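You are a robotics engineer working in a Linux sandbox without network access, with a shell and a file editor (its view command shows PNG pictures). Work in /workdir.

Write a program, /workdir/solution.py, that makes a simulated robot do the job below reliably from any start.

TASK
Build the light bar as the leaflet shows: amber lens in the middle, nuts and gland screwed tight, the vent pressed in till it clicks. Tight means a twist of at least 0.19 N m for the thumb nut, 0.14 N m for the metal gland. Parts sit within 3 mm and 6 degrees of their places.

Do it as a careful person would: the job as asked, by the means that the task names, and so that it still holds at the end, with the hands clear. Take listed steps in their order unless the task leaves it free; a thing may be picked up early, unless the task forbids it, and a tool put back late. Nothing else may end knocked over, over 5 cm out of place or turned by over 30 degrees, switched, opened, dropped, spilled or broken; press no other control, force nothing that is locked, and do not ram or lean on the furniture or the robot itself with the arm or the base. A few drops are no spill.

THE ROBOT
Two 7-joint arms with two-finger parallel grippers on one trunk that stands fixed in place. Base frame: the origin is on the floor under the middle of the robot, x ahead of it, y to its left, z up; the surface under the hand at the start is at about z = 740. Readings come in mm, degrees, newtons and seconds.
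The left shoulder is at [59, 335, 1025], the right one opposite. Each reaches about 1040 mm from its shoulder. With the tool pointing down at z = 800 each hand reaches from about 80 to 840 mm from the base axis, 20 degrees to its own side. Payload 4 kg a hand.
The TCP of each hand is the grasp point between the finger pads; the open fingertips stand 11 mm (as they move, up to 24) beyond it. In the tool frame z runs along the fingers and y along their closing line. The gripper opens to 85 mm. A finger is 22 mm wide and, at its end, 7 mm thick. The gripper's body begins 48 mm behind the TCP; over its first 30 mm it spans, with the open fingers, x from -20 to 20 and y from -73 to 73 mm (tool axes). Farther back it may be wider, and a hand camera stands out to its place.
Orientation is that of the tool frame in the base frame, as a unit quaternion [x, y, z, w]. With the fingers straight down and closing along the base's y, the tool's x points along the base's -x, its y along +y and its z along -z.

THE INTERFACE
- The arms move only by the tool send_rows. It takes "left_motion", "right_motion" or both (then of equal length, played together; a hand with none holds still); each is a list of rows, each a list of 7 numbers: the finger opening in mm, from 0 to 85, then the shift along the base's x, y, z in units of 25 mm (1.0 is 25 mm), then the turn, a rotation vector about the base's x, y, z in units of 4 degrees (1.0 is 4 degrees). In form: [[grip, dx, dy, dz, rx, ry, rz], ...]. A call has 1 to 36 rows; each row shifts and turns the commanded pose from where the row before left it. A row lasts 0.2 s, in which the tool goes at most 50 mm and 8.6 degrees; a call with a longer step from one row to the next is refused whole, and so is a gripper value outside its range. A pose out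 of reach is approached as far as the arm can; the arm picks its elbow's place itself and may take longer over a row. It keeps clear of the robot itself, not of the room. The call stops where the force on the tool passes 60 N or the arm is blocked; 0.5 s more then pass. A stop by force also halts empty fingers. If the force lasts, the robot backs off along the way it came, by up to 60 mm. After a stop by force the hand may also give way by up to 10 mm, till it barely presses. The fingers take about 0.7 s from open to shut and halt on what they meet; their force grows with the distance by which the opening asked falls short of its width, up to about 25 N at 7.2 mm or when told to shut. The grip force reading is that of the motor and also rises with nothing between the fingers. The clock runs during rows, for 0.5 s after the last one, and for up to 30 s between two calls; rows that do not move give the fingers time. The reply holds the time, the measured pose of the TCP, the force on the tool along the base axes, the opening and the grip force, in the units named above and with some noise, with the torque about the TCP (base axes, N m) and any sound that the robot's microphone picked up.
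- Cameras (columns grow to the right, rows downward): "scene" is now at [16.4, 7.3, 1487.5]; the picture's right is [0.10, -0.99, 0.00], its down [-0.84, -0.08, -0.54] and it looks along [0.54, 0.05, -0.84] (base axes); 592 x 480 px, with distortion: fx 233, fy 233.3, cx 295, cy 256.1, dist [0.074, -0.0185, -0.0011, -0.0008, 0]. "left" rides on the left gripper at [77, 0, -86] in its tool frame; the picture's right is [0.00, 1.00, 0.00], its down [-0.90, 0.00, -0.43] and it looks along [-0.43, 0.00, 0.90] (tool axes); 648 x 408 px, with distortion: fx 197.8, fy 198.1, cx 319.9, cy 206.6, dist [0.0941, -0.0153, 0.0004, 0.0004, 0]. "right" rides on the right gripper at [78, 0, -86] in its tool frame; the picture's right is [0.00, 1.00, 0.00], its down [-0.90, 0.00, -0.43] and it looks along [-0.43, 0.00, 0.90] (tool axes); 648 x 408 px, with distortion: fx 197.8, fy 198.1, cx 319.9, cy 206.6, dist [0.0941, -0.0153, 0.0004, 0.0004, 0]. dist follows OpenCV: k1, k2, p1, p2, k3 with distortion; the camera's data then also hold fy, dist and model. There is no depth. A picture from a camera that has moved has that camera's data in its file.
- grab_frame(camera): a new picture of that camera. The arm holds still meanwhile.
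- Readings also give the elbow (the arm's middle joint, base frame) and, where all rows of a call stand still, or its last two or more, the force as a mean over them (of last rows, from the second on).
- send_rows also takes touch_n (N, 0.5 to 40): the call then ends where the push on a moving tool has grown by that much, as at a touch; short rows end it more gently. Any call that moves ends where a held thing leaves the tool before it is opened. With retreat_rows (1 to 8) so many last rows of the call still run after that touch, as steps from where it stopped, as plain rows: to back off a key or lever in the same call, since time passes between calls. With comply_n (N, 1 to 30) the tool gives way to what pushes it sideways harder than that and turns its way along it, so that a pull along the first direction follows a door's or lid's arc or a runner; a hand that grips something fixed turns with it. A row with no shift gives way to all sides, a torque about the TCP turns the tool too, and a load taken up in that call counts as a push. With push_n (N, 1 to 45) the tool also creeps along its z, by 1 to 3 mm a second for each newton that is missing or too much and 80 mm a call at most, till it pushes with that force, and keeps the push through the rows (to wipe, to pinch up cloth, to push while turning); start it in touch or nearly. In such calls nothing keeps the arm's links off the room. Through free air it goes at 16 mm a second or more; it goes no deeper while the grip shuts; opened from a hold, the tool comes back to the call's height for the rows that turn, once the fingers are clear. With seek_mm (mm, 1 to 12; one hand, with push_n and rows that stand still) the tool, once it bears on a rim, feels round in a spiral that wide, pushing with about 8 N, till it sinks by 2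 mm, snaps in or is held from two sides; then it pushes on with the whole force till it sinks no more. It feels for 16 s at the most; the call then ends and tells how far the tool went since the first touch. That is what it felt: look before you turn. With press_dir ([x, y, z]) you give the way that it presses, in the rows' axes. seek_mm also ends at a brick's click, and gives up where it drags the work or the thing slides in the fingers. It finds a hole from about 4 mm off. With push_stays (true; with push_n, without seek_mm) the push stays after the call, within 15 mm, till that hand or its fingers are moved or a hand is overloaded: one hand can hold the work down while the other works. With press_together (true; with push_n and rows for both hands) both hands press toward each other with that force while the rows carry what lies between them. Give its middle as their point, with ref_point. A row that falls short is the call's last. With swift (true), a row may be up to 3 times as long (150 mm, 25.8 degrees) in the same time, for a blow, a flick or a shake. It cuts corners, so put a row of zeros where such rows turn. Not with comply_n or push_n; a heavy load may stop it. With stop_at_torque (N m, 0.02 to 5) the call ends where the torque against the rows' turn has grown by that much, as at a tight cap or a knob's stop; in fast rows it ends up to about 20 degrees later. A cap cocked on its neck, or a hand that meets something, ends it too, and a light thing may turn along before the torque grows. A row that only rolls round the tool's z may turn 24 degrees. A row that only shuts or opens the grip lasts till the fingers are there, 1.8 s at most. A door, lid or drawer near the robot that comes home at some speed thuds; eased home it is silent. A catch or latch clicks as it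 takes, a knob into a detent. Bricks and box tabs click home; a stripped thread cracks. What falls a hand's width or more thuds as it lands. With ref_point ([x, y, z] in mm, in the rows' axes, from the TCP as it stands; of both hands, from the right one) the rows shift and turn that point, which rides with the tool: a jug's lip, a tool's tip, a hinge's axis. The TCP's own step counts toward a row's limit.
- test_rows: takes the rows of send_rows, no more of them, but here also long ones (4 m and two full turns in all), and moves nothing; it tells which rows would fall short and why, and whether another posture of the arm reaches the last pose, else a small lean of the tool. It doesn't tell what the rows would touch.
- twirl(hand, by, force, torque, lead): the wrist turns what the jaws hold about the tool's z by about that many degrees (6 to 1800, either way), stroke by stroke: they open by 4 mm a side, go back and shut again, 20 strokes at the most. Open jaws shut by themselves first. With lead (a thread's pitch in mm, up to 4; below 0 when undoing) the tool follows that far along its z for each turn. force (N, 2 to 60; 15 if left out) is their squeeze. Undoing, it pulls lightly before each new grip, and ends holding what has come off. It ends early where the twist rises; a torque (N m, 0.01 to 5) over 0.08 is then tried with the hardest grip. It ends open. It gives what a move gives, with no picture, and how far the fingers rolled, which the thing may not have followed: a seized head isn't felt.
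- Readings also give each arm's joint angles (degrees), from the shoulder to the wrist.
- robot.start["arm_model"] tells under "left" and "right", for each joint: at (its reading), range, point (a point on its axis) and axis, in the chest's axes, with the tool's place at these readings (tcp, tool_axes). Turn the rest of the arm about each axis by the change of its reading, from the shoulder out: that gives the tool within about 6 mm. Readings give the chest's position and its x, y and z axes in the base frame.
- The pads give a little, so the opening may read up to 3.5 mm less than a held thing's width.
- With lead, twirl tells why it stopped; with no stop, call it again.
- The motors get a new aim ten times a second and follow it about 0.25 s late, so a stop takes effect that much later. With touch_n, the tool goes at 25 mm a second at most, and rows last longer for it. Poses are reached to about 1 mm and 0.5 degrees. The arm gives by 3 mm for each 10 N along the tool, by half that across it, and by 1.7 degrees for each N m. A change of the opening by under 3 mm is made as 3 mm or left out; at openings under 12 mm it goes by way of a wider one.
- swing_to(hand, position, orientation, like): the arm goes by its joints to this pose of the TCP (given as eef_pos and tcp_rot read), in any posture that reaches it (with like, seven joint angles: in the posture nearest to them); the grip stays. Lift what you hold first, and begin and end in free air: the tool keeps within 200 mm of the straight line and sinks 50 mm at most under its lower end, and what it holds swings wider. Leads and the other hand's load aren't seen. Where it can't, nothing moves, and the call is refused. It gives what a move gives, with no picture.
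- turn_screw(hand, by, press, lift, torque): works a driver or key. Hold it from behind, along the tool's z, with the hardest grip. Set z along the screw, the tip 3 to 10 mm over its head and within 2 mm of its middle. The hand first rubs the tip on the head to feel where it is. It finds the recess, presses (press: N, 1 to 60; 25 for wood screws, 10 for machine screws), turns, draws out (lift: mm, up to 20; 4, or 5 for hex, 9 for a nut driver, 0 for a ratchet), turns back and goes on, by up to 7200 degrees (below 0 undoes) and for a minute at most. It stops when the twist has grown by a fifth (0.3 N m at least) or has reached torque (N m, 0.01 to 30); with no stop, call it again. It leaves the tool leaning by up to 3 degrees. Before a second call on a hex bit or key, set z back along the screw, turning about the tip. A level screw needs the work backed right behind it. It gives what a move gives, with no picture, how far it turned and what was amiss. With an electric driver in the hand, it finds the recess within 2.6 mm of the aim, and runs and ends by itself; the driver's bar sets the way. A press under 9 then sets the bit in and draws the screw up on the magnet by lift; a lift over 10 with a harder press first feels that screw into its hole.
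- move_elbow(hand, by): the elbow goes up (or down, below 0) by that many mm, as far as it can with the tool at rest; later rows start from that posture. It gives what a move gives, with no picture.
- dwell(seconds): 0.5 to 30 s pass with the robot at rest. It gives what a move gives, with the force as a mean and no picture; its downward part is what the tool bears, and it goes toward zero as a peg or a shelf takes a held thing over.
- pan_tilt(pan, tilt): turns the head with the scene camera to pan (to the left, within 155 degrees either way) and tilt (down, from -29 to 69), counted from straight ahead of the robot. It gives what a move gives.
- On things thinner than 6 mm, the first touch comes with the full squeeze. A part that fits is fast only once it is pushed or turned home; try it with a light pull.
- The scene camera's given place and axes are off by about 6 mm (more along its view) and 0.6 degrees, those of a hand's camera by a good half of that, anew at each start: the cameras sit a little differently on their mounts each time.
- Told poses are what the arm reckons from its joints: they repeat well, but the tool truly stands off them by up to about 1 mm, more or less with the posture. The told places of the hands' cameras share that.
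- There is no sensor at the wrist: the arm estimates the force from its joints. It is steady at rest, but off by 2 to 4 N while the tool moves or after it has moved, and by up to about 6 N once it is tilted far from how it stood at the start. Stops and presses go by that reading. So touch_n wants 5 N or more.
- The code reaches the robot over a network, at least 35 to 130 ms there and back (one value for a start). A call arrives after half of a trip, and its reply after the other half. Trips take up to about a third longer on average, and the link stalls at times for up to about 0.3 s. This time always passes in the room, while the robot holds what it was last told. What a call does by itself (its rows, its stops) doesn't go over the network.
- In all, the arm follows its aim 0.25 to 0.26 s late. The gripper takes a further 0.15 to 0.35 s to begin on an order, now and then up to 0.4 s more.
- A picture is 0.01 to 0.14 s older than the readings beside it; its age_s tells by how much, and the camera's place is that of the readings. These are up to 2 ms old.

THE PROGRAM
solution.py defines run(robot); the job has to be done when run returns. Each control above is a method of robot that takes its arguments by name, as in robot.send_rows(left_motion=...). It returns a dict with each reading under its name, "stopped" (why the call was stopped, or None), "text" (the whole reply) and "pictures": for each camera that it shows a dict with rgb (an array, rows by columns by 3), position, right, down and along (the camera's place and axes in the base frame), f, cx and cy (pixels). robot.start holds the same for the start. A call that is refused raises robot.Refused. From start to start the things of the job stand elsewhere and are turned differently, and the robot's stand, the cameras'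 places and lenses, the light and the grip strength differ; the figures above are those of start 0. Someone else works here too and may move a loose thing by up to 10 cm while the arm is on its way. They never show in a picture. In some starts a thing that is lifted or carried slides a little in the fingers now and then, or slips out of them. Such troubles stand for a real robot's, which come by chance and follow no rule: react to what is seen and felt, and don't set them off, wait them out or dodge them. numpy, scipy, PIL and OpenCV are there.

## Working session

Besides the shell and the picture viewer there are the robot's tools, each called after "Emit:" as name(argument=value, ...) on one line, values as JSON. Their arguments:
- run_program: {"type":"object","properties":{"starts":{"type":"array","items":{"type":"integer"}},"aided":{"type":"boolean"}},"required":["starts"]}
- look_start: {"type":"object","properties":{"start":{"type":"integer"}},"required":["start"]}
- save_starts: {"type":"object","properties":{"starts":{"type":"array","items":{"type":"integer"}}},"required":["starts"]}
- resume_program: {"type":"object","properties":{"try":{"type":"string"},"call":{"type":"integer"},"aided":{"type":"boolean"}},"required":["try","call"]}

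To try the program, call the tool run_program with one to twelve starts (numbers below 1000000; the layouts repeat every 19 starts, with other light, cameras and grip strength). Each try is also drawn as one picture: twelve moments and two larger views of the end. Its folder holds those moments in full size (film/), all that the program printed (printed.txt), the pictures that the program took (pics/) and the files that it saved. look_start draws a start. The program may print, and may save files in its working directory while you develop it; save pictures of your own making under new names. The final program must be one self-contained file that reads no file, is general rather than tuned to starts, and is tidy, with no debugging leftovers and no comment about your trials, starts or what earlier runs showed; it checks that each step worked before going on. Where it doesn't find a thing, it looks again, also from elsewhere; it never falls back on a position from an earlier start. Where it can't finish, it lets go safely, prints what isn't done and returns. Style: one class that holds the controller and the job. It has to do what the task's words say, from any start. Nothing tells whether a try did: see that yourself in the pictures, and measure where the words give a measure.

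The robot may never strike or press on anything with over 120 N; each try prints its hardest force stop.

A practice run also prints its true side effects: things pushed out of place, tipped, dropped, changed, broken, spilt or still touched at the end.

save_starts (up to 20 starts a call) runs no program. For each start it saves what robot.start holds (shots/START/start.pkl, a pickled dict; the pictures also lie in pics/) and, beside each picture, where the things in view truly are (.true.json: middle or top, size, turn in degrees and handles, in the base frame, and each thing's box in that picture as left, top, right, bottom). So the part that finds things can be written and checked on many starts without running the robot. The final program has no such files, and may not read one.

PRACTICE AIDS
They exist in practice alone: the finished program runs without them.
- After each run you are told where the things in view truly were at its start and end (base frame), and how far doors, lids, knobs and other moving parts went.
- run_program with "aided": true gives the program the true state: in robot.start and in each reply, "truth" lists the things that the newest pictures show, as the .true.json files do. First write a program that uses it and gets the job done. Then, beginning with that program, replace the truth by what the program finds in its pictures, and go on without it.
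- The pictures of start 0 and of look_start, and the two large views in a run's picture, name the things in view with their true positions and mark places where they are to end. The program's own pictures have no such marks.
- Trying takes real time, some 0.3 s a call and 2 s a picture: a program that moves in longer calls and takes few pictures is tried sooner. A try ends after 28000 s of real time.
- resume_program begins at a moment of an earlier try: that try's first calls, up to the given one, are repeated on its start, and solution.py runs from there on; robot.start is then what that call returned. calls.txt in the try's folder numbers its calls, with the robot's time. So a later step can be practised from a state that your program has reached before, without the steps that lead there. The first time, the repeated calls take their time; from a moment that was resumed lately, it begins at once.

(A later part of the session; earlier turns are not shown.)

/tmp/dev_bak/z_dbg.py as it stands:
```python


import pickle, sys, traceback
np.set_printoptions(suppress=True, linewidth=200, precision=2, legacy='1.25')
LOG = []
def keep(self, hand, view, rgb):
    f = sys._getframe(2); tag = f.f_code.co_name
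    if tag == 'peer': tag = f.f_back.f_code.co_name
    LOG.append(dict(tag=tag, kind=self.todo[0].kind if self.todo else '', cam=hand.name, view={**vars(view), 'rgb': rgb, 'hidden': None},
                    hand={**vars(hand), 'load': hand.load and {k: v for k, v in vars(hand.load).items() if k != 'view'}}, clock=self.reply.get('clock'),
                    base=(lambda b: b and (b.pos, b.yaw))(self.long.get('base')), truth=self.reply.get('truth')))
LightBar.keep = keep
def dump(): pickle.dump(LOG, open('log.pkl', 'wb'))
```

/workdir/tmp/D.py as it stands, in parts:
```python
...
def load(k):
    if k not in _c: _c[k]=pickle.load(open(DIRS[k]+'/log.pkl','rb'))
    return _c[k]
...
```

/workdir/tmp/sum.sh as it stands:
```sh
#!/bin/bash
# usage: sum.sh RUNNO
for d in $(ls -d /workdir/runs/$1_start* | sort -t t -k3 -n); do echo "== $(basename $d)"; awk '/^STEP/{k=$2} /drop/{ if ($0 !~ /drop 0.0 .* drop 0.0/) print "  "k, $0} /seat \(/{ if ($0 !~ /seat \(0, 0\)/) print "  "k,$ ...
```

```bash
cd /workdir; sed -n 421,900p dev/c_job.py; cat dev/z_dbg.py
```

```text
            after = self.seating(hand, grasp.load, step)[0] if square and upright else np.inf
            if thing.kind == 'lying':
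                after = 0 if grasp.load.kind == 'gland' else np.inf
            grasp.hand, grasp.ready = hand, after < np.inf
            grasp.cost = (cost + min(after, 16) + clash(hand, maps, grasp.pos, grasp.rot, grasp.opening)
                          + abs(lean) * (.3 if grasp.ready else .1) + abs(tilt) + (hand is not first))
            options.append(grasp)
        return sorted(options, key=lambda grasp: grasp.cost)

    def spare_spot(self, hand, step):
        """A free spot and a yaw to put a held thing down at, from where it can be taken for what comes next."""
        load, maps, options = hand.load, self.heights(), []
        room = 2 * ndimage.distance_transform_edt(maps[0] == 0)
        length, width, _ = KINDS[load.kind].size
        spine = np.linspace(width - length, length - width, 7)[:, None] / 2
        for spot in GROUND[::12, ::12][room[::12, ::12] > width / 2 + 25] + UP * hand.table:
            for yaw in np.arange(0, 360, 30.):
                pos, rot = setting(load, spot, yaw)
                cost = strain(hand, pos, rot)
                space = cells(room, spot + spine * rz(yaw)[:, 0]).min() - width / 2
                if cost < np.inf and space > 25:
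                    cost += gap(spot, hand.pos) / 150 + max(0, 60 - space) / 8
                    cost += min(max(0, gap(spot, other.shoulder) - 640, 360 - gap(spot, other.shoulder)) / 5
                                + 50 * (gap(self.long['base'].pos + self.long['base'].rot @ step.at, other.shoulder) > 710)
                                for other in self.hands)
                    options.append((cost, spot, yaw))
        for _, spot, yaw in sorted(options, key=lambda option: option[0]):
            if clash(hand, maps, *setting(load, spot, yaw), load.width + 14) < 1:
                ways = self.grasps(Item(kind=load.kind, pos=spot, yaw=yaw), step, hand)
                if ways and ways[0].ready and self.can_go(hand, *self.route(hand, *setting(load, spot, yaw))):
                    return spot, yaw
        raise Setback(f'no room to put the {load.kind} down')

    # Handling

    def take(self, thing, grasp):
        hand, pos, rot, load = grasp.hand, grasp.pos, grasp.rot, grasp.load
        hand.opening = grasp.opening
        self.remember(thing.pos)
        self.go(hand, *self.route(hand, pos - rot[:, 2] * (40 if thing.kind == 'gasket' else 35), rot), hold=2)
        now = thing if thing.kind == 'lying' else measure(self.look(hand), thing)
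        print('   hover', (now.pos - thing.pos).round(1), round(now.yaw - thing.yaw, 1), round(now.share, 2))  #dbg
        if gap(now.pos, thing.pos) > 6 or now.share < KINDS[thing.kind].share / 2:
            raise Setback(f'the {thing.kind} has moved')
        if thing.kind == 'gasket':
            self.go(hand, (pos + UP * 18, rot), trim=1, hold=2)
            self.go(hand, (pos + UP * 15, rot), trim=.7, hold=2)
            self.go(hand, (pos, rot), trim=.5, step=1.5, hold=1, touch_n=7)
        else:
            self.go(hand, (pos - rot[:, 2] * 3, rot), trim=1, hold=1, touch_n=9)
            self.go(hand, (pos, rot), trim=.7, hold=1)
        self.grip(hand, load.width - (14 if thing.kind in WAISTS else 10))
        load.at = load.at + rot.T @ (pos - hand.pos) * (1, 0, 1)
        print('   took', thing.kind, 'err', (rot.T @ (hand.pos - pos)).round(1), 'width', hand.width)  #dbg
        if not -6 < hand.width - load.width < 3:
            self.release(hand)
            raise Setback(f'the {thing.kind} is not between the fingers')
        hand.load = load
        load.view = self.look(hand)
        self.leads = [lead for lead in self.leads if gap(lead.pos, thing.pos) > 25]
        self.long.pop(thing.kind, None)
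        self.go(hand, (pos + UP * 25, rot), step=12, hold=1)
        self.check_load(hand)

    def check_load(self, hand):
        if hand.width < hand.load.width - 6:
            raise Setback(f'the {hand.load.kind} has slipped out')

    def release(self, hand):
        width, hand.load = hand.width, None
        self.grip(hand, min(85, width + 9))
        pos, rot, _ = hand.aim
        self.go(hand, (pos - rot[:, 2] * 30 + UP * 5, rot), step=12)

    def set_aside(self, hand, step):
        """Puts the held thing down on free table; returns where."""
        spot, yaw = self.spare_spot(hand, step)
        self.peer(hand, spot, 235, heading(setting(hand.load, spot, yaw)[1]))
        spot, yaw = self.spare_spot(hand, step)
        pos, rot = setting(hand.load, spot, yaw)
        print('   aside', spot.round(), yaw, round(heading(rot)))  #dbg
        self.go(hand, *self.route(hand, pos + UP * 25, rot), hold=1)
        self.check_load(hand)
        with contextlib.suppress(Setback):
            self.sink(hand, pos, rot, 8)
        print('   set down at', (hand.pos - pos).round(1))  #dbg
        thing = Item(kind=hand.load.kind, pos=spot, yaw=yaw)
        self.remember(spot)
        self.release(hand)
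        return thing

    def fetch(self, step):
        """Gets a part into a hand in the grip that it is seated with; returns that hand."""
        thing = self.lead(step.kind)
        hand = self.nearest_hand(thing.pos)
        for _ in range(8):
            thing = self.inspect(hand, thing)
            grasp = next((each for each in self.grasps(thing, step, hand)[:25]
                          if self.can_go(each.hand, *self.route(each.hand, each.pos, each.rot))), None)
            if not grasp:
                raise Setback(f'the {step.kind} is out of reach')
            print('   grasp', grasp.hand.name, round(heading(grasp.rot)), 'z', grasp.rot[:, 2].round(2), grasp.ready, round(grasp.cost, 1))  #dbg
            if grasp.hand is hand:
                self.take(thing, grasp)
                if grasp.ready and thing.kind != 'lying':
                    return hand
                thing = self.set_aside(hand, step)
                hand = self.grasps(thing, step, hand)[0].hand
            else:
                hand = grasp.hand
        raise Setback(f'the {step.kind} could not be taken')

    def place(self, hand, step):
        """Seats the held part; where it rides on its pins or studs, it is lifted and tried a little to the side."""
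        load = hand.load
        foot, empty = self.locate(hand, step)
        load.drop, yaw = slippage(empty, load), self.seating(hand, load, step)[1]
        self.go(hand, *self.route(hand, *setting(load, foot + UP * (step.rim + 14), yaw)), hold=2)
        print('   drop', load.drop, end='')  #dbg
        load.drop = slippage(self.look(hand), load)
        print(' drop', load.drop)  #dbg
        self.check_load(hand)
        pos, rot = setting(load, foot, yaw)
        for nudge in NUDGES:
            height = self.sink(hand, pos + rot[:, :2] @ nudge * FLAT, rot, step.rim)
            print('   seat', nudge, round(height, 1), 'err', (hand.pos - pos).round(1), angles(hand.rot @ rot.T).round(1), round(hand.force, 1))  #dbg
            if -3.5 < height < (np.inf if step.kind in THREADS else min(3.5, step.rim / 2) - min(0, TIPS[step.kind])):
                self.release(hand)
                view = self.overlook(hand, step)
                self.report(view, step, change(empty, view, step.kind, foot, rz(yaw)))  #dbg
                if change(empty, view, step.kind, foot, rz(yaw)) < .25:
                    raise Setback(f'the {step.kind} has not stayed in its place')
                return
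            self.go(hand, (pos + UP * (max(height, step.rim) + 9), rot))
            if height > step.rim + 3:
                break
        raise Setback(f'the {step.kind} does not go into its place')

    def straddle(self, hand, step):
        """Lowers the open fingers round a part that stands on its thread; returns that pose."""
        base = self.long['base']
        grasp = holding(Item(kind=step.kind, pos=base.pos + base.rot @ step.at, yaw=0.), 0)
        pos, rot = grasp.pos, tool(self.seating(hand, grasp.load, step)[1] + THREADS[step.kind].stroke / 2)
        hand.opening = grasp.load.width + 11
        self.go(hand, *self.route(hand, pos + UP * 25, rot), hold=1)
        self.go(hand, (pos + UP * 3, rot), trim=1, hold=1, touch_n=9)
        self.go(hand, (pos, rot), trim=.7, hold=1)
        return pos, rot

    def screw(self, hand, step):
        """Runs a nut or the gland down its thread, then tightens it till the twist is reached twice in a row."""
        thread, width, stops = THREADS[step.kind], WAISTS.get(step.kind, KINDS[step.kind].size[1]), 0
        if not step.spun:
            self.straddle(hand, step)
            step.spun, count = True, int(np.ceil(thread.stroke / 20))
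            self.send(hand, thread.free * [[opening, 0, 0, 0, 0, 0, way * turn / 4]
                                           for opening, way in ((width - 11, -1), (width + 9, 1))
                                           for turn in [0] + count * [thread.stroke / count]])
            self.locate(hand, step)
        pos, rot = self.straddle(hand, step)
        for _ in range(thread.free + 10):
            reply = self.read(self.robot.twirl(hand=hand.name, by=thread.stroke, force=30, torque=thread.twist, lead=thread.pitch))
            self.resync(hand)
            hand.opening = hand.width
            print('   twirl', round(self.clock), (hand.pos - pos).round(1), hand.width, [l for l in reply['text'].split('\n') if l.startswith(('fingers', 'strokes', 'stopped'))])  #dbg
            if hand.width < width:
                step.hand, step.spun = None, False
                raise Setback(f'the {step.kind} is not on its thread')
            stops = stops + 1 if 'torque asked' in (reply['stopped'] or '') else 0
            if stops == 2:
                return
            self.go(hand, (pos, rot), hold=1)
        raise Setback(f'the {step.kind} does not get tight')

    def press(self, hand, step):
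        """Presses the vent home with the shut fingers till it clicks."""
        base = self.long['base']
        grasp = holding(Item(kind=step.kind, pos=base.pos + base.rot @ step.at, yaw=0.), 0)
        pos = grasp.pos + UP * (KINDS['vent'].size[2] - TIPS['vent'])
        rot = tool(self.seating(hand, grasp.load, step)[1])
        hand.opening = 0.
        self.go(hand, *self.route(hand, pos + UP * 25, rot), hold=1)
        self.go(hand, (pos + UP * 9, rot), trim=1, hold=2)
        free = hand.force
        for height in np.arange(7.5, -25, -1.5):
            if self.snapped or hand.force - free > 50:
                break
            self.go(hand, (pos + UP * height, rot), hold=2)
            print('   press', height, (hand.pos - pos).round(1), round(hand.force - free, 1))  #dbg
        self.go(hand, (pos + UP * 30, rot))
        if not self.snapped:
            raise Setback('the vent has not clicked')

    # The job

    def find_base(self):
        for _ in range(6):
            self.survey()
        lead = self.lead('base')
        self.inspect(self.nearest_hand(lead.pos), lead)

    def build(self, step):
        if step.hand:
            self.locate(step.hand, step)
        else:
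            hand = self.fetch(step)
            self.snapped = False
            self.place(hand, step)
            step.hand = hand
        if step.kind in THREADS:
            self.screw(step.hand, step)
        elif step.kind == 'vent':
            self.press(step.hand, step)

    def recover(self):
        """Leaves the hands empty and clear after a setback."""
        for hand in self.hands:
            if hand.load and hand.width > hand.load.width - 6:
                self.set_aside(hand, self.todo[0])
            elif hand.load:
                self.remember(hand.pos)
                self.release(hand)

    def attempt(self, action, *args):
        for count in range(8):
            try:
                if count:
                    self.recover()
                action(*args)
                return True
            except (Setback, self.robot.Refused) as why:
                print('Setback:', why)
        return False

    def run(self):
        going = (all(self.attempt(action, hand) for action in (self.park, self.calibrate) for hand in self.hands)
                 and self.attempt(self.find_base))
        while going and self.todo:
            print('STEP', self.todo[0].kind, self.todo[0].at[:2], round(self.clock))  #dbg
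            going = self.attempt(self.build, self.todo[0])
            if going:
                self.done.append(self.todo.pop(0).kind)
        self.final()  #dbg
        self.attempt(self.recover)
        for hand in self.hands:
            self.attempt(self.park, hand)
        print('Not done: ' + ', '.join(step.kind for step in self.todo) if self.todo else 'The light bar is built.')


def run(robot):
    LightBar(robot).run()


import pickle, sys, traceback
np.set_printoptions(suppress=True, linewidth=200, precision=2, legacy='1.25')
LOG = []
import builtins, io
TEXT = io.StringIO()
def print(*a, **k): builtins.print(*a, **{**k, 'file': TEXT})
def keep(self, hand, view, rgb):
    f = sys._getframe(2); tag = f.f_code.co_name
    if tag == 'peer': tag = f.f_back.f_code.co_name
    if tag == 'overlook': tag = f.f_back.f_back.f_code.co_name
    if tag == 'take': tag += ':held' if hand.load else ':hover'
    print(f'   [{len(LOG)} {tag}]', end='')
    LOG.append(dict(tag=tag, kind=self.todo[0].kind if self.todo else '', step=self.todo[0].at if self.todo else None, cam=hand.name,
                    view={**vars(view), 'rgb': rgb, 'hidden': None, 'fingers': None},
                    hand={**vars(hand), 'load': hand.load and {k: v for k, v in vars(hand.load).items() if k != 'view'}}, clock=self.clock,
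                    base=(lambda b: b and (b.pos, b.yaw))(self.long.get('base')), truth=self.reply.get('truth')))
LightBar.keep = keep
def report(self, view, step, ch):
    b = self.long['base']; foot = b.pos + b.rot @ step.at
    p = fit(view, KINDS[step.kind].edges, foot, b.rot, (2, 2, 0, 0, 0, 3 * bool(KINDS[step.kind].period)), (2, 1.5))
    print('   confirm', (p.pos - foot)[:2].round(1), round(p.share, 2), 'change', round(ch, 2))
LightBar.report = report
def final(self):
    try:
        h = self.hands[1]; b = self.long['base']
        if not h.load and not self.todo:
            self.robot.pan_tilt(pan=150, tilt=-20); self.robot.grab_frame(camera='scene'); self.park(self.hands[0]); self.robot.grab_frame(camera='left')
            self.peer(h, b.pos + b.rot @ [156, 0, 0], 210, b.yaw, (45, 35, 25))
            print('FINAL', round(self.clock), [(t['name'][-6:], t['centre'], t['tilt']) for t in self.reply.get('truth') or [] if 'gland' in t['name'] or 'vent' in t['name']])
            self.robot.pan_tilt(pan=-25, tilt=57)
    except Exception as e: print(e)
LightBar.final = final
def run(robot):
    try:
        job = LightBar(robot)
        if ONLY: job.todo = [s for s in job.todo if s.kind in ONLY]
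        job.run()
    except Exception: print(traceback.format_exc())
    finally:
        pickle.dump(LOG, open('log.pkl', 'wb')); open('dev.txt', 'w').write(TEXT.getvalue())
        builtins.print(TEXT.getvalue().count('Setback:'), 'setbacks;', TEXT.getvalue().strip().split('\n')[-1][-100:])
ONLY = ()
```

```bash
cd /workdir; tmp/sum.sh 036 150 | head -230; cat tmp/R.py tmp/show.py
```

```text
== 036_start1
 driver ! the left hand was stopped: stopped in row 4 (left hand): the held thing left the tool; the commanded pose is now the measured one
 module ! the left hand was stopped: stopped in row 5 (left hand): the held thing left the tool; the commanded pose is now the measured one
 cup ! the cup is not where it was seen
 flood drop 0.0 [82 place] drop 1.5
 amber drop 0.0 [88 place] drop 1.5
 gasket ! the right hand was stopped: stopped in row 8 (right hand): the force on the tool changed by as much as was asked; the commanded pose now lie
 nut drop 0.0 [121 place] drop 1.5
 nut drop 0.0 [128 place] drop 3.5
 gland ! the right hand was stopped: stopped in row 4 (right hand): the held thing left the tool; the commanded pose is now the measured one
 vent short [ 502.4 -276. 801.8] [ 501.26 -275.86 789.84] [2.6, 37.3, -6.3, 105.4, 6.9, 37.3, -9.8]
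 vent ! the right hand fell short
 vent short [ 501.6 -276.5 857.8] [ 502.4 -276. 869.85] [1.9, 31.4, -7.3, 102.7, 5.6, 46.0, -8.7]
 vent ! the right hand fell short
 vent short [ 502.3 -276.1 801.7] [ 501.48 -275.93 788.41] [2.7, 37.4, -6.1, 105.2, 6.0, 37.5, -8.9]
 vent ! the right hand fell short
 vent short [ 500.8 -276.1 856.9] [ 502.3 -276.1 869.85] [1.9, 31.5, -6.9, 102.7, 5.0, 46.0, -7.9]
 vent ! the right hand fell short
 vent short [ 503. -274.9 801.8] [ 501.65 -275.82 789.8 ] [2.0, 37.6, -7.1, 105.0, 6.8, 37.8, -9.6]
 vent ! the right hand fell short
 vent short [ 442.6 -231.3 876.2] [ 443.84 -230.57 888.85] [8.3, 24.8, -7.9, 110.4, 4.3, 45.3, -18.7]
 vent ! the right hand fell short
 vent short [ 502.7 -275.1 801.9] [ 501.71 -275.93 789.84] [2.4, 37.4, -6.4, 105.3, 6.2, 37.3, -9.1]
 vent ! the right hand fell short
 vent short [ 500.8 -276.8 814.7] [ 501.63 -276.18 826.84] [2.6, 35.9, -6.2, 104.8, 6.0, 39.6, -8.6]
 vent ! the right hand fell short
 vent Not done: vent
== 036_start2
 [17 survey] [18 survey] [19 survey] [20 survey] [21 survey] [22 survey] unflip right [-116.1, -43.4, -123.2, 81.7, -33.8, 49.8, -6.3]
      8  flood ! the flood is not where it was seen
 flood Not done: flood, gasket, hood, nut, nut, nut, nut, gland, vent
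== 036_start3
 [17 survey] [18 survey] [19 survey] [20 survey] [21 survey] unflip right [-73.2, -34.7, -84.3, 122.3, -42.2, 42.3, 9.2]
      2  nut ! the nut is not where it was seen
 vent heard: snap
 vent [164 final]FINAL 1875 [(' gland', [664.0, -236.0, 774.0], 0), ('r vent', [623.0, -240.0, 767.0], 0)]
== 036_start5
 cup seat (1.3, 0) 6.2 err [ 0.7 -1.4 6.2] [-0.1 -0.1 -0.1] 6.9
 cup seat (-1.3, 0) -0.8 err [ 0.4 0.8 -0.8] [-0. -0.2 -0.1] 4.7
 vent heard: snap
 vent [153 final]FINAL 1858 [(' gland', [629.0, -125.0, 774.0], 0), ('r vent', [587.0, -124.0, 767.0], 0)]
== 036_start6
 [17 survey] [18 survey] [19 survey] [20 survey] [21 survey] [22 survey] unflip right [-117.9, -41.9, -127.7, 82.0, -29.7, 47.6, -8.9]
 vent heard: snap
 vent [152 final]FINAL 1856 [(' gland', [655.0, -198.0, 774.0], 0), ('r vent', [613.0, -199.0, 767.0], 0)]
== 036_start8
 driver drop 5.0 [28 place] drop 5.0
 cup ! the cup is not where it was seen
 cup seat (1.3, 0) 6.1 err [ 0.1 -0.5 6.1] [ 0.1 -0.4 0. ] 5.7
 cup seat (-1.3, 0) 0.2 err [0.2 1. 0.2] [-0.2 -0.3 -0.1] 4.7
      4  vent ! the vent is not where it was seen
 vent [159 survey] [160 survey] [161 survey] [162 survey] [163 survey] [164 survey] [165 survey] unflip left [149.4, -33.3, 136.8, 93.9, 37.4, 40.0, -
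      4  vent ! the vent is not where it was seen
 vent Not done: vent
== 036_start9
 module ! the module has moved
 nut ! the nut is not where it was seen
 nut [128 survey] [129 survey] [130 survey] unflip left [150.1, -32.7, 137.7, 93.8, 36.5, 39.8, -27.1]
 vent seat (1.3, 0) 6.7 err [1.5 0.1 6.7] [ 0. -0.2 -0.3] 6.2
 vent seat (-1.3, 0) 1.0 err [-0.8 0.7 1. ] [ 0. 0. -0.3] 7.6
 vent short [577.2 -75.2 801.5] [576.83 -75.04 789.17] [24.3, 50.0, -3.1, 76.2, 2.5, 53.6, -26.2]
 vent ! the right hand fell short
 vent short [519.8 -30.5 875.8] [520.55 -30.46 888.29] [31.4, 41.3, -2.6, 78.5, 2.0, 60.5, -34.4]
 vent ! the right hand fell short
 vent short [577.5 -75. 801.5] [576.86 -74.78 789.19] [24.6, 50.0, -2.6, 76.0, 2.4, 53.8, -26.0]
 vent ! the right hand fell short
 vent short [576.3 -74.9 857. ] [577.5 -75. 869.29] [24.7, 45.8, -2.7, 73.3, 2.1, 61.0, -25.9]
 vent ! the right hand fell short
 vent short [577.5 -74.7 801.4] [577.05 -74.66 789.2 ] [24.9, 50.0, -2.3, 76.0, 2.1, 53.8, -25.8]
 vent ! the right hand fell short
 vent short [519.9 -30.4 876.2] [520.71 -30.06 888.29] [32.1, 41.3, -1.7, 78.4, 1.5, 60.6, -34.8]
 vent ! the right hand fell short
 vent heard: snap
 vent short [577.4 -74.4 800.5] [576.87 -74.88 787.67] [25.3, 50.2, -1.8, 75.8, 2.0, 54.0, -25.9]
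 vent ! the right hand fell short
 vent short [576.9 -74.8 856.5] [577.4 -74.4 869.29] [25.3, 45.9, -1.9, 73.1, 1.8, 61.1, -25.7]
 vent ! the right hand fell short
 vent Not done: vent
== 036_start10
 module ! the module has moved
 cup seat (1.3, 0) 6.7 err [ 0.7 -1.5 6.7] [-0.4 0.1 -0.2] 4.9
 cup seat (-1.3, 0) -0.5 err [ 0.2 1.2 -0.5] [0.1 0.1 0. ] 4.8
 cup seat (1.3, 0) 5.5 err [ 0.4 -0.5 5.5] [ 0.2 -0. -0.3] 6.3
 cup seat (-1.3, 0) -0.3 err [ 0.7 1.3 -0.3] [-0.4 0.1 0.1] 5.1
 amber drop 0.0 [87 place] drop 5.5
 amber seat (1.3, 0) -2.0 err [-0.2 -1.2 -2. ] [ 0.2 0.1 -0. ] 4.3
 gasket drop 1.5 [99 place] drop 3.0
 gasket ! the gasket has not stayed in its place
 gasket ! the gasket is not where it was seen
 gasket [102 survey] [103 survey] [104 survey] [105 survey] [106 survey] [107 survey] [108 survey] [109 survey] [110 survey] [111 survey] unflip right
 gasket ! no gasket in sight
 gasket [116 survey] [117 survey] [118 survey] [119 survey] [120 survey] unflip left [149.1, -33.2, 136.6, 93.9, 37.4, 39.8, -27.5]
 gasket [121 survey] [122 survey] [123 survey] unflip right [-73.7, -28.4, -90.6, 122.1, -32.6, 37.0, -0.3]
 gasket ! no gasket in sight
 gasket [130 survey] [131 survey] [132 survey] [133 survey] [134 survey] [135 survey] [136 survey] [137 survey] unflip right [-129.7, -35.6, -150.8, 8
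 gasket ! no gasket in sight
 gasket [144 survey] [145 survey] [146 survey] unflip left [147.5, -34.3, 133.4, 93.8, 40.3, 41.3, -29.8]
 gasket [147 survey] [148 survey] [149 survey] unflip right [-73.6, -31.1, -87.9, 122.3, -37.6, 39.1, 5.0]
 gasket ! no gasket in sight
 gasket [158 survey] [159 survey] [160 survey] [161 survey] [162 survey] [163 survey] unflip right [-130.3, -35.4, -151.9, 82.1, -5.6, 43.6, -26.5]
 gasket ! no gasket in sight
 gasket [172 survey] unflip left [146.5, -34.9, 131.5, 93.9, 42.1, 42.0, -31.1]
 gasket [173 survey] [174 survey] [175 survey] unflip right [-73.6, -29.1, -90.0, 122.3, -33.7, 37.3, 0.8]
 gasket ! no gasket in sight
 gasket Not done: gasket, hood, nut, nut, nut, nut, gland, vent
== 036_start12
      2  nut ! the nut is not where it was seen
 gland ! the gland is not on its thread
      4  gland ! the gland is not where it was seen
 vent heard: snap
 vent [173 final]FINAL 2056 [(' gland', [541.0, -95.0, 774.0], 0), ('r vent', [499.0, -95.0, 767.0], 0)]
== 036_start14
 cup seat (1.3, 0) -0.3 err [-0. -0.7 -0.3] [ 0.2 0.1 -0.1] 7.3
 vent short [ 645. -229.5 801.6] [ 644.01 -229.82 789.55] [10.0, 51.8, 0.4, 71.8, -0.1, 56.1, -5.5]
 vent ! the right hand fell short
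 vent short [ 643.6 -230.5 814.4] [ 644.12 -229.9 826.64] [9.6, 50.8, 0.2, 71.1, -0.3, 58.3, -5.0]
 vent ! the right hand fell short
 vent short [ 645.3 -229.1 801.5] [ 643.99 -230.02 789.6 ] [9.8, 51.9, 0.3, 71.7, -0.3, 56.2, -5.5]
 vent ! the right hand fell short
 vent short [ 643.7 -229.6 857.5] [ 645.3 -229.1 869.69] [9.7, 47.7, 0.2, 68.9, -0.3, 63.3, -5.5]
 vent ! the right hand fell short
 vent heard: snap
 vent short [ 644.4 -229.4 800.7] [ 644.05 -229.92 788.05] [9.6, 51.9, 0.1, 71.9, -0.3, 56.1, -5.2]
 vent ! the right hand fell short
 vent short [ 643.3 -229.5 856.7] [ 644.4 -229.4 869.69] [9.5, 47.7, 0.1, 69.1, -0.3, 63.2, -5.2]
 vent ! the right hand fell short
 vent [162 final]FINAL 1920 [(' gland', [687.0, -226.0, 774.0], 0), ('r vent', [645.0, -229.0, 767.0], 0)]
== 036_start17
 driver drop 3.0 [28 place] drop 3.0
 cup [62 take:held] heard: thud
 cup ! the left hand was stopped: stopped in row 9 (left hand): the held thing left the tool; the commanded pose is now the measured one
      6  cup ! the cup is not where it was seen
 cup [78 survey] [79 survey] [80 survey] unflip right [-74.0, -28.6, -90.8, 122.0, -32.6, 36.8, -0.3]
 cup ! the cup is not where it was seen
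 cup Not done: cup, flood, amber, flood, gasket, hood, nut, nut, nut, nut, gland, vent
== 036_start18
 cup short [319.3 239.7 837. ] [319.02 241.35 803.42] [85.1, 54.4, -1.3, 78.6, 56.6, 59.4, -122.0]
 cup ! the right hand fell short
 cup short [317.1 240.2 842.2] [318.88 241.14 803.42] [93.1, 54.0, 13.0, 79.1, 44.8, 53.3, -115.0]
 cup ! the right hand fell short
 cup short [316.6 239.9 845.4] [318.98 241.02 803.42] [93.0, 53.7, 12.8, 79.1, 44.7, 53.5, -115.2]
 cup ! the right hand fell short
 cup short [321.2 240.1 843.5] [319.29 240.97 803.42] [92.7, 54.0, 13.2, 78.8, 44.6, 53.2, -114.2]
 cup ! the right hand fell short
 cup short [318.8 240.4 846.7] [319.28 240.98 803.42] [92.8, 53.7, 12.8, 78.7, 44.6, 53.8, -114.3]
 cup ! the right hand fell short
 cup short [318.4 240.3 845.3] [319.15 240.96 803.42] [92.8, 53.8, 12.7, 79.0, 45.0, 53.6, -115.2]
 cup ! the right hand fell short
 cup short [317.8 240.9 846. ] [319.07 240.91 803.42] [91.6, 53.6, 10.5, 78.6, 46.4, 54.7, -115.4]
 cup ! the right hand fell short
 cup short [318.2 240.5 844.9] [319.24 240.67 803.42] [92.5, 53.6, 12.2, 79.2, 45.6, 53.4, -115.4]
 cup ! the right hand fell short
 cup Not done: cup, flood, amber, flood, gasket, hood, nut, nut, nut, nut, gland, vent
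import pickle,glob,sys,types,numpy as np,cv2
from D import mont
np.set_printoptions(suppress=True, linewidth=200, precision=2, legacy='1.25')
G=types.ModuleType('G'); exec(''.join(open('/workdir/dev/'+f).read() for f in('a_geo.py','b_see.py','c_job.py')),G.__dict__)
def log(n): return pickle.load(open(glob.glob(f'/workdir/runs/{n}*')[0]+'/log.pkl','rb'))
def hand(e):
    h=G.Item(**e['hand']); h.load=h.load and G.Item(**h.load); return h
def view(e,load=False):
    v=G.Item(**e['view']); v.rgb=v.rgb.astype(np.float32); h=hand(e)
    if not hasattr(v,'tool_pos'):
        v.pos=v.pos-np.array([-.19,-.88,-.56] if h.name=='left' else [-.68,.98,-.13]); v.tool_pos,v.tool_rot=h.pos,h.rot
    v.hidden=v.fingers=G.finger_mask(v,h); G.balance(v,h.table); return v
import pickle,sys,numpy as np,cv2
L=pickle.load(open(sys.argv[1]+'/log.pkl','rb'))
I=[int(a) for a in sys.argv[2:]] or range(len(L))
ims=[]
for i in I:
    im=np.ascontiguousarray(L[i]['view']['rgb'][::-1,::-1,::-1]).astype(np.uint8); cv2.putText(im,f"{i} {L[i]['tag']}",(5,20),0,.6,(0,255,0),2); ims.append(im)
n=3 if len(ims)>4 or len(ims)==3 else min(2,len(ims))
while len(ims)%n: ims.append(0*ims[0])
cv2.imwrite('/workdir/tmp/a.png',np.vstack([np.hstack(ims[j:j+n]) for j in range(0,len(ims),n)]))
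```

```bash
cd /workdir; awk '/STEP vent/{p=1} p' runs/036_start1/dev.txt | cut -c1-170 | head -50; echo ======; awk '/STEP vent/{p=1} p' runs/036_start9/dev.txt | grep -E "press|heard" | cut -c1-170 | tail -24; echo =====;  awk '/STEP vent/{p=1} p' runs/036_start8/dev.txt | cut -c1-220 | head -30
```

```text
STEP vent [146.7 -21.9] 1774
   [153 inspect]   inspect right vent [ 620. -466.  740.] [('vent', array([ 620.8, -465.9,  739.9]), 0.0, 1.0)]
   grasp right -15 z [ 0.  0. -1.] True 0.1
   [154 take:hover]   hover [ 1.5 -0.2 -0. ] -0.0 1.0
   took vent err [-0.  -0.   0.2] width 18.0
   [155 take:held]   [156 locate]   base right [ 514.3 -128.1  740.1] -86.57 0.84 189
   drop 0.0   [157 place] drop 0.0
   seat (0, 0) 0.8 err [-0.4 -0.   0.8] [-0.   0.3  0.1] 3.5
   [158 place]   confirm [-0.3  0.5] 1.0 change 1.04
   press 7.5 [ 0.  -0.7  7.6] -0.3
   press 6.0 [ 0.6 -0.7  6. ] -0.2
   press 4.5 [ 0.5 -0.7  4.1] 1.4
   press 3.0 [ 0.5 -0.6  3.3] 0.1
   press 1.5 [ 0.6 -0.9  1.1] 0.8
   press 0.0 [ 0.8 -0.4  0.5] 1.3
   press -1.5 [ 1.  -0.3  0.4] 4.7
   press -3.0 [ 1.  -0.2  0.4] 8.4
   press -4.5 [ 1.1 -0.2  0.3] 11.0
   press -6.0 [ 1.  -0.2  0.3] 12.5
   press -7.5 [ 1.  -0.1  0.2] 16.5
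   press -9.0 [ 1.1 -0.1  0.1] 18.9
   press -10.5 [ 1.1 -0.1 -0. ] 22.7
   short [ 502.4 -276.   801.8] [ 501.26 -275.86  789.84] [2.6, 37.3, -6.3, 105.4, 6.9, 37.3, -9.8]
Setback: the right hand fell short
   short [ 501.6 -276.5  857.8] [ 502.4  -276.    869.85] [1.9, 31.4, -7.3, 102.7, 5.6, 46.0, -8.7]
Setback: the right hand fell short
   [159 locate]   base right [ 514.5 -128.2  740.2] -86.53 0.78 176
   press 7.5 [-0.5 -0.4  7.4] 2.0
   press 6.0 [-0.1 -0.3  6.1] 2.8
   press 4.5 [-0.2 -0.3  4.1] 0.6
   press 3.0 [-0.1 -0.3  3.3] 0.6
   press 1.5 [-0.4 -0.4  0.9] -0.6
   press 0.0 [ 0.2 -0.3  0.4] 0.1
   press -1.5 [ 0.4 -0.2  0.3] 4.0
   press -3.0 [ 0.6 -0.4  0.3] 6.1
   press -4.5 [ 0.6 -0.3  0.2] 9.6
   press -6.0 [ 0.6 -0.2  0.2] 11.8
   press -7.5 [ 0.6 -0.2  0.1] 15.9
   press -9.0 [ 0.6 -0.3 -0. ] 17.8
   press -10.5 [ 0.7 -0.2 -0.1] 21.9
   press -12.0 [ 0.7 -0.3 -0.1] 23.8
   short [ 502.3 -276.1  801.7] [ 501.48 -275.93  788.41] [2.7, 37.4, -6.1, 105.2, 6.0, 37.5, -8.9]
Setback: the right hand fell short
   short [ 500.8 -276.1  856.9] [ 502.3  -276.1   869.85] [1.9, 31.5, -6.9, 102.7, 5.0, 46.0, -7.9]
Setback: the right hand fell short
   [160 locate]   base right [ 514.6 -128.1  740.1] -86.53 0.77 173
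   press 7.5 [0.4 0.1 7.8] -0.2
   press 6.0 [0.6 0.2 5.7] -0.6
   press 4.5 [0.5 0.4 4.8] -0.9
   press 3.0 [0.5 0.4 2.8] -0.9
======
   press 1.5 [-0.1 -0.3  1.9] 0.5
   press 0.0 [-0.  -0.4  0.7] 2.0
   press -1.5 [ 0.2 -0.3  0.6] 4.4
   press -3.0 [ 0.2 -0.3  0.6] 5.5
   press -4.5 [ 0.3 -0.2  0.5] 8.6
   press -6.0 [ 0.3 -0.1  0.5] 10.4
   press -7.5 [ 0.4 -0.1  0.4] 12.1
   press -9.0 [ 0.4 -0.1  0.4] 15.2
   press -10.5 [ 0.5 -0.1  0.3] 16.8
   press 7.5 [-0.4  0.1  7.4] 0.8
   press 6.0 [-0.2  0.2  5.5] 0.3
   press 4.5 [-0.2  0.2  4.3] 0.4
   press 3.0 [0.  0.3 2.6] 0.4
   press 1.5 [-0.1  0.4  1.7] 0.4
   press 0.0 [0.1 0.4 0.7] 3.0
   press -1.5 [0.3 0.5 0.6] 4.6
   press -3.0 [0.4 0.7 0.5] 7.3
   press -4.5 [0.5 0.8 0.5] 9.0
   press -6.0 [0.6 0.8 0.5] 10.6
   press -7.5 [0.6 0.8 0.4] 13.8
   press -9.0 [0.5 0.7 0.1] 15.5
   press -10.5 [0.6 0.8 0. ] 18.5
   press -12.0 [ 0.7  0.9 -0.1] 20.2
    heard: snap
=====
STEP vent [146.7 -21.9] 1709
   [139 inspect]   inspect right vent [ 518. -182.  740.] [('vent', array([ 431.9, -195.4,  740.3]), 0.0, 0.67)]
   [140 inspect]   inspect right vent [ 432. -195.  740.] [('vent', array([ 428.9, -195.7,  740.3]), -0.0, 0.52)]
Setback: the vent is not where it was seen
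   [141 survey]   [142 survey]   [143 inspect]   inspect right vent [ 426. -199.  740.] [('vent', array([ 428.6, -196. ,  740.3]), -0.0, 0.52)]
Setback: the vent is not where it was seen
   [144 survey]   [145 survey]   [146 survey]   [147 survey]   [148 survey]   [149 survey]   [150 survey]   [151 survey]   [152 survey]   [153 inspect]   inspect right vent [ 428. -205.  740.] [('vent', array([ 427.6, -1
Setback: the vent is not where it was seen
   [154 survey]   [155 survey]   [156 survey]   [157 survey]   [158 inspect]   inspect right vent [ 426. -199.  740.] [('vent', array([ 428.5, -196. ,  740.3]), -0.0, 0.44)]
Setback: the vent is not where it was seen
   [159 survey]   [160 survey]   [161 survey]   [162 survey]   [163 survey]   [164 survey]   [165 survey]   unflip left [149.4, -33.3, 136.8, 93.9, 37.4, 40.0, -27.2]
   unflipped [ 380.6  540.1 1000.3] [-53.2, 14.8, -25.3, 99.7, 7.2, 67.0, 26.0]
   [166 survey]   [167 survey]   [168 inspect]   inspect right vent [ 428. -205.  740.] [('vent', array([ 428.5, -196.2,  740.3]), -0.0, 0.48)]
Setback: the vent is not where it was seen
   [169 survey]   [170 survey]   [171 survey]   [172 survey]   [173 inspect]   inspect right vent [ 426. -198.  740.] [('vent', array([ 428.6, -196.3,  740.3]), -0.0, 0.48)]
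Setback: the vent is not where it was seen
   [174 survey]   [175 survey]   [176 survey]   [177 survey]   [178 survey]   [179 survey]   [180 survey]   [181 survey]   [182 survey]   [183 inspect]   inspect right vent [ 428. -206.  740.] [('vent', array([ 428.1, -1
Setback: the vent is not where it was seen
   [184 survey]   [185 survey]   [186 survey]   [187 survey]   [188 inspect]   inspect right vent [ 426. -199.  740.] [('vent', array([ 428.3, -196.1,  740.3]), -0.0, 0.44)]
Setback: the vent is not where it was seen
Not done: vent
```

```bash
cd /workdir; awk '/STEP flood/{n++} n==2' runs/036_start2/dev.txt | cut -c1-250 | head -30; ls runs/036_start2; grep -i -E "flood|vent" runs/036_start2/*.txt | grep -v dev.txt | head
```

```text
STEP flood [37.3  0. ] 582
   [80 inspect]   inspect left flood [582. 132. 740.] []
Setback: the flood is not where it was seen
   [81 survey]   [82 survey]   [83 survey]   [84 inspect]   inspect left flood [578. 129. 739.] []
Setback: the flood is not where it was seen
   [85 survey]   [86 survey]   [87 survey]   [88 inspect]   inspect left flood [850.  52. 739.] []
Setback: the flood is not where it was seen
   [89 survey]   [90 inspect]   inspect left flood [578. 128. 739.] []
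Setback: the flood is not where it was seen
   [91 survey]   [92 inspect]   inspect left flood [576. 130. 739.] []
Setback: the flood is not where it was seen
   [93 survey]   [94 survey]   [95 survey]   [96 inspect]   inspect left flood [850.  52. 739.] []
Setback: the flood is not where it was seen
   [97 survey]   [98 inspect]   inspect left flood [578. 125. 740.] []
Setback: the flood is not where it was seen
   [99 survey]   [100 inspect]   inspect left flood [581. 129. 740.] []
Setback: the flood is not where it was seen
Not done: flood, gasket, hood, nut, nut, nut, nut, gland, vent
calls.txt
dev.txt
film
film.png
log.pkl
pics
printed.txt
solution.py
runs/036_start2/printed.txt:8 setbacks; Not done: flood, gasket, hood, nut, nut, nut, nut, gland, vent
```

```bash
cd /workdir/tmp; cat > crop.py <<'E'
import sys,pickle,numpy as np,cv2
# usage: crop.py RUN_DIR half idx...   centre crops, zoomed
L=pickle.load(open(sys.argv[1]+'/log.pkl','rb')); h=int(sys.argv[2])
ims=[]
for i in map(int,sys.argv[3:]):
    im=np.ascontiguousarray(L[i]['view']['rgb'][::-1,::-1,::-1]).astype(np.uint8)
    H,W=im.shape[:2]; c=im[max(0,H//2-h):H//2+h,max(0,W//2-h):W//2+h]
    c=cv2.resize(c,(480,480),interpolation=cv2.INTER_CUBIC); cv2.putText(c,f"{i} {L[i]['tag']}",(5,20),0,.6,(0,255,0),2); ims.append(c)
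n=min(3,len(ims))
while len(ims)%n: ims.append(0*ims[0])
cv2.imwrite('/workdir/tmp/'+(sys.argv[0] and 'a')+'.png',np.vstack([np.hstack(ims[j:j+n]) for j in range(0,len(ims),n)]))
E
python3 crop.py ../runs/036_start2 100 80 84 88; cp a.png a1.png; python3 crop.py ../runs/036_start8 80 139 140 158; cp a.png a2.png; python3 -c "
import cv2,numpy as np
cv2.imwrite('a.png',np.vstack([cv2.imread('a1.png'),cv2.imread('a2.png')]))"
```

```text
(no output)
```

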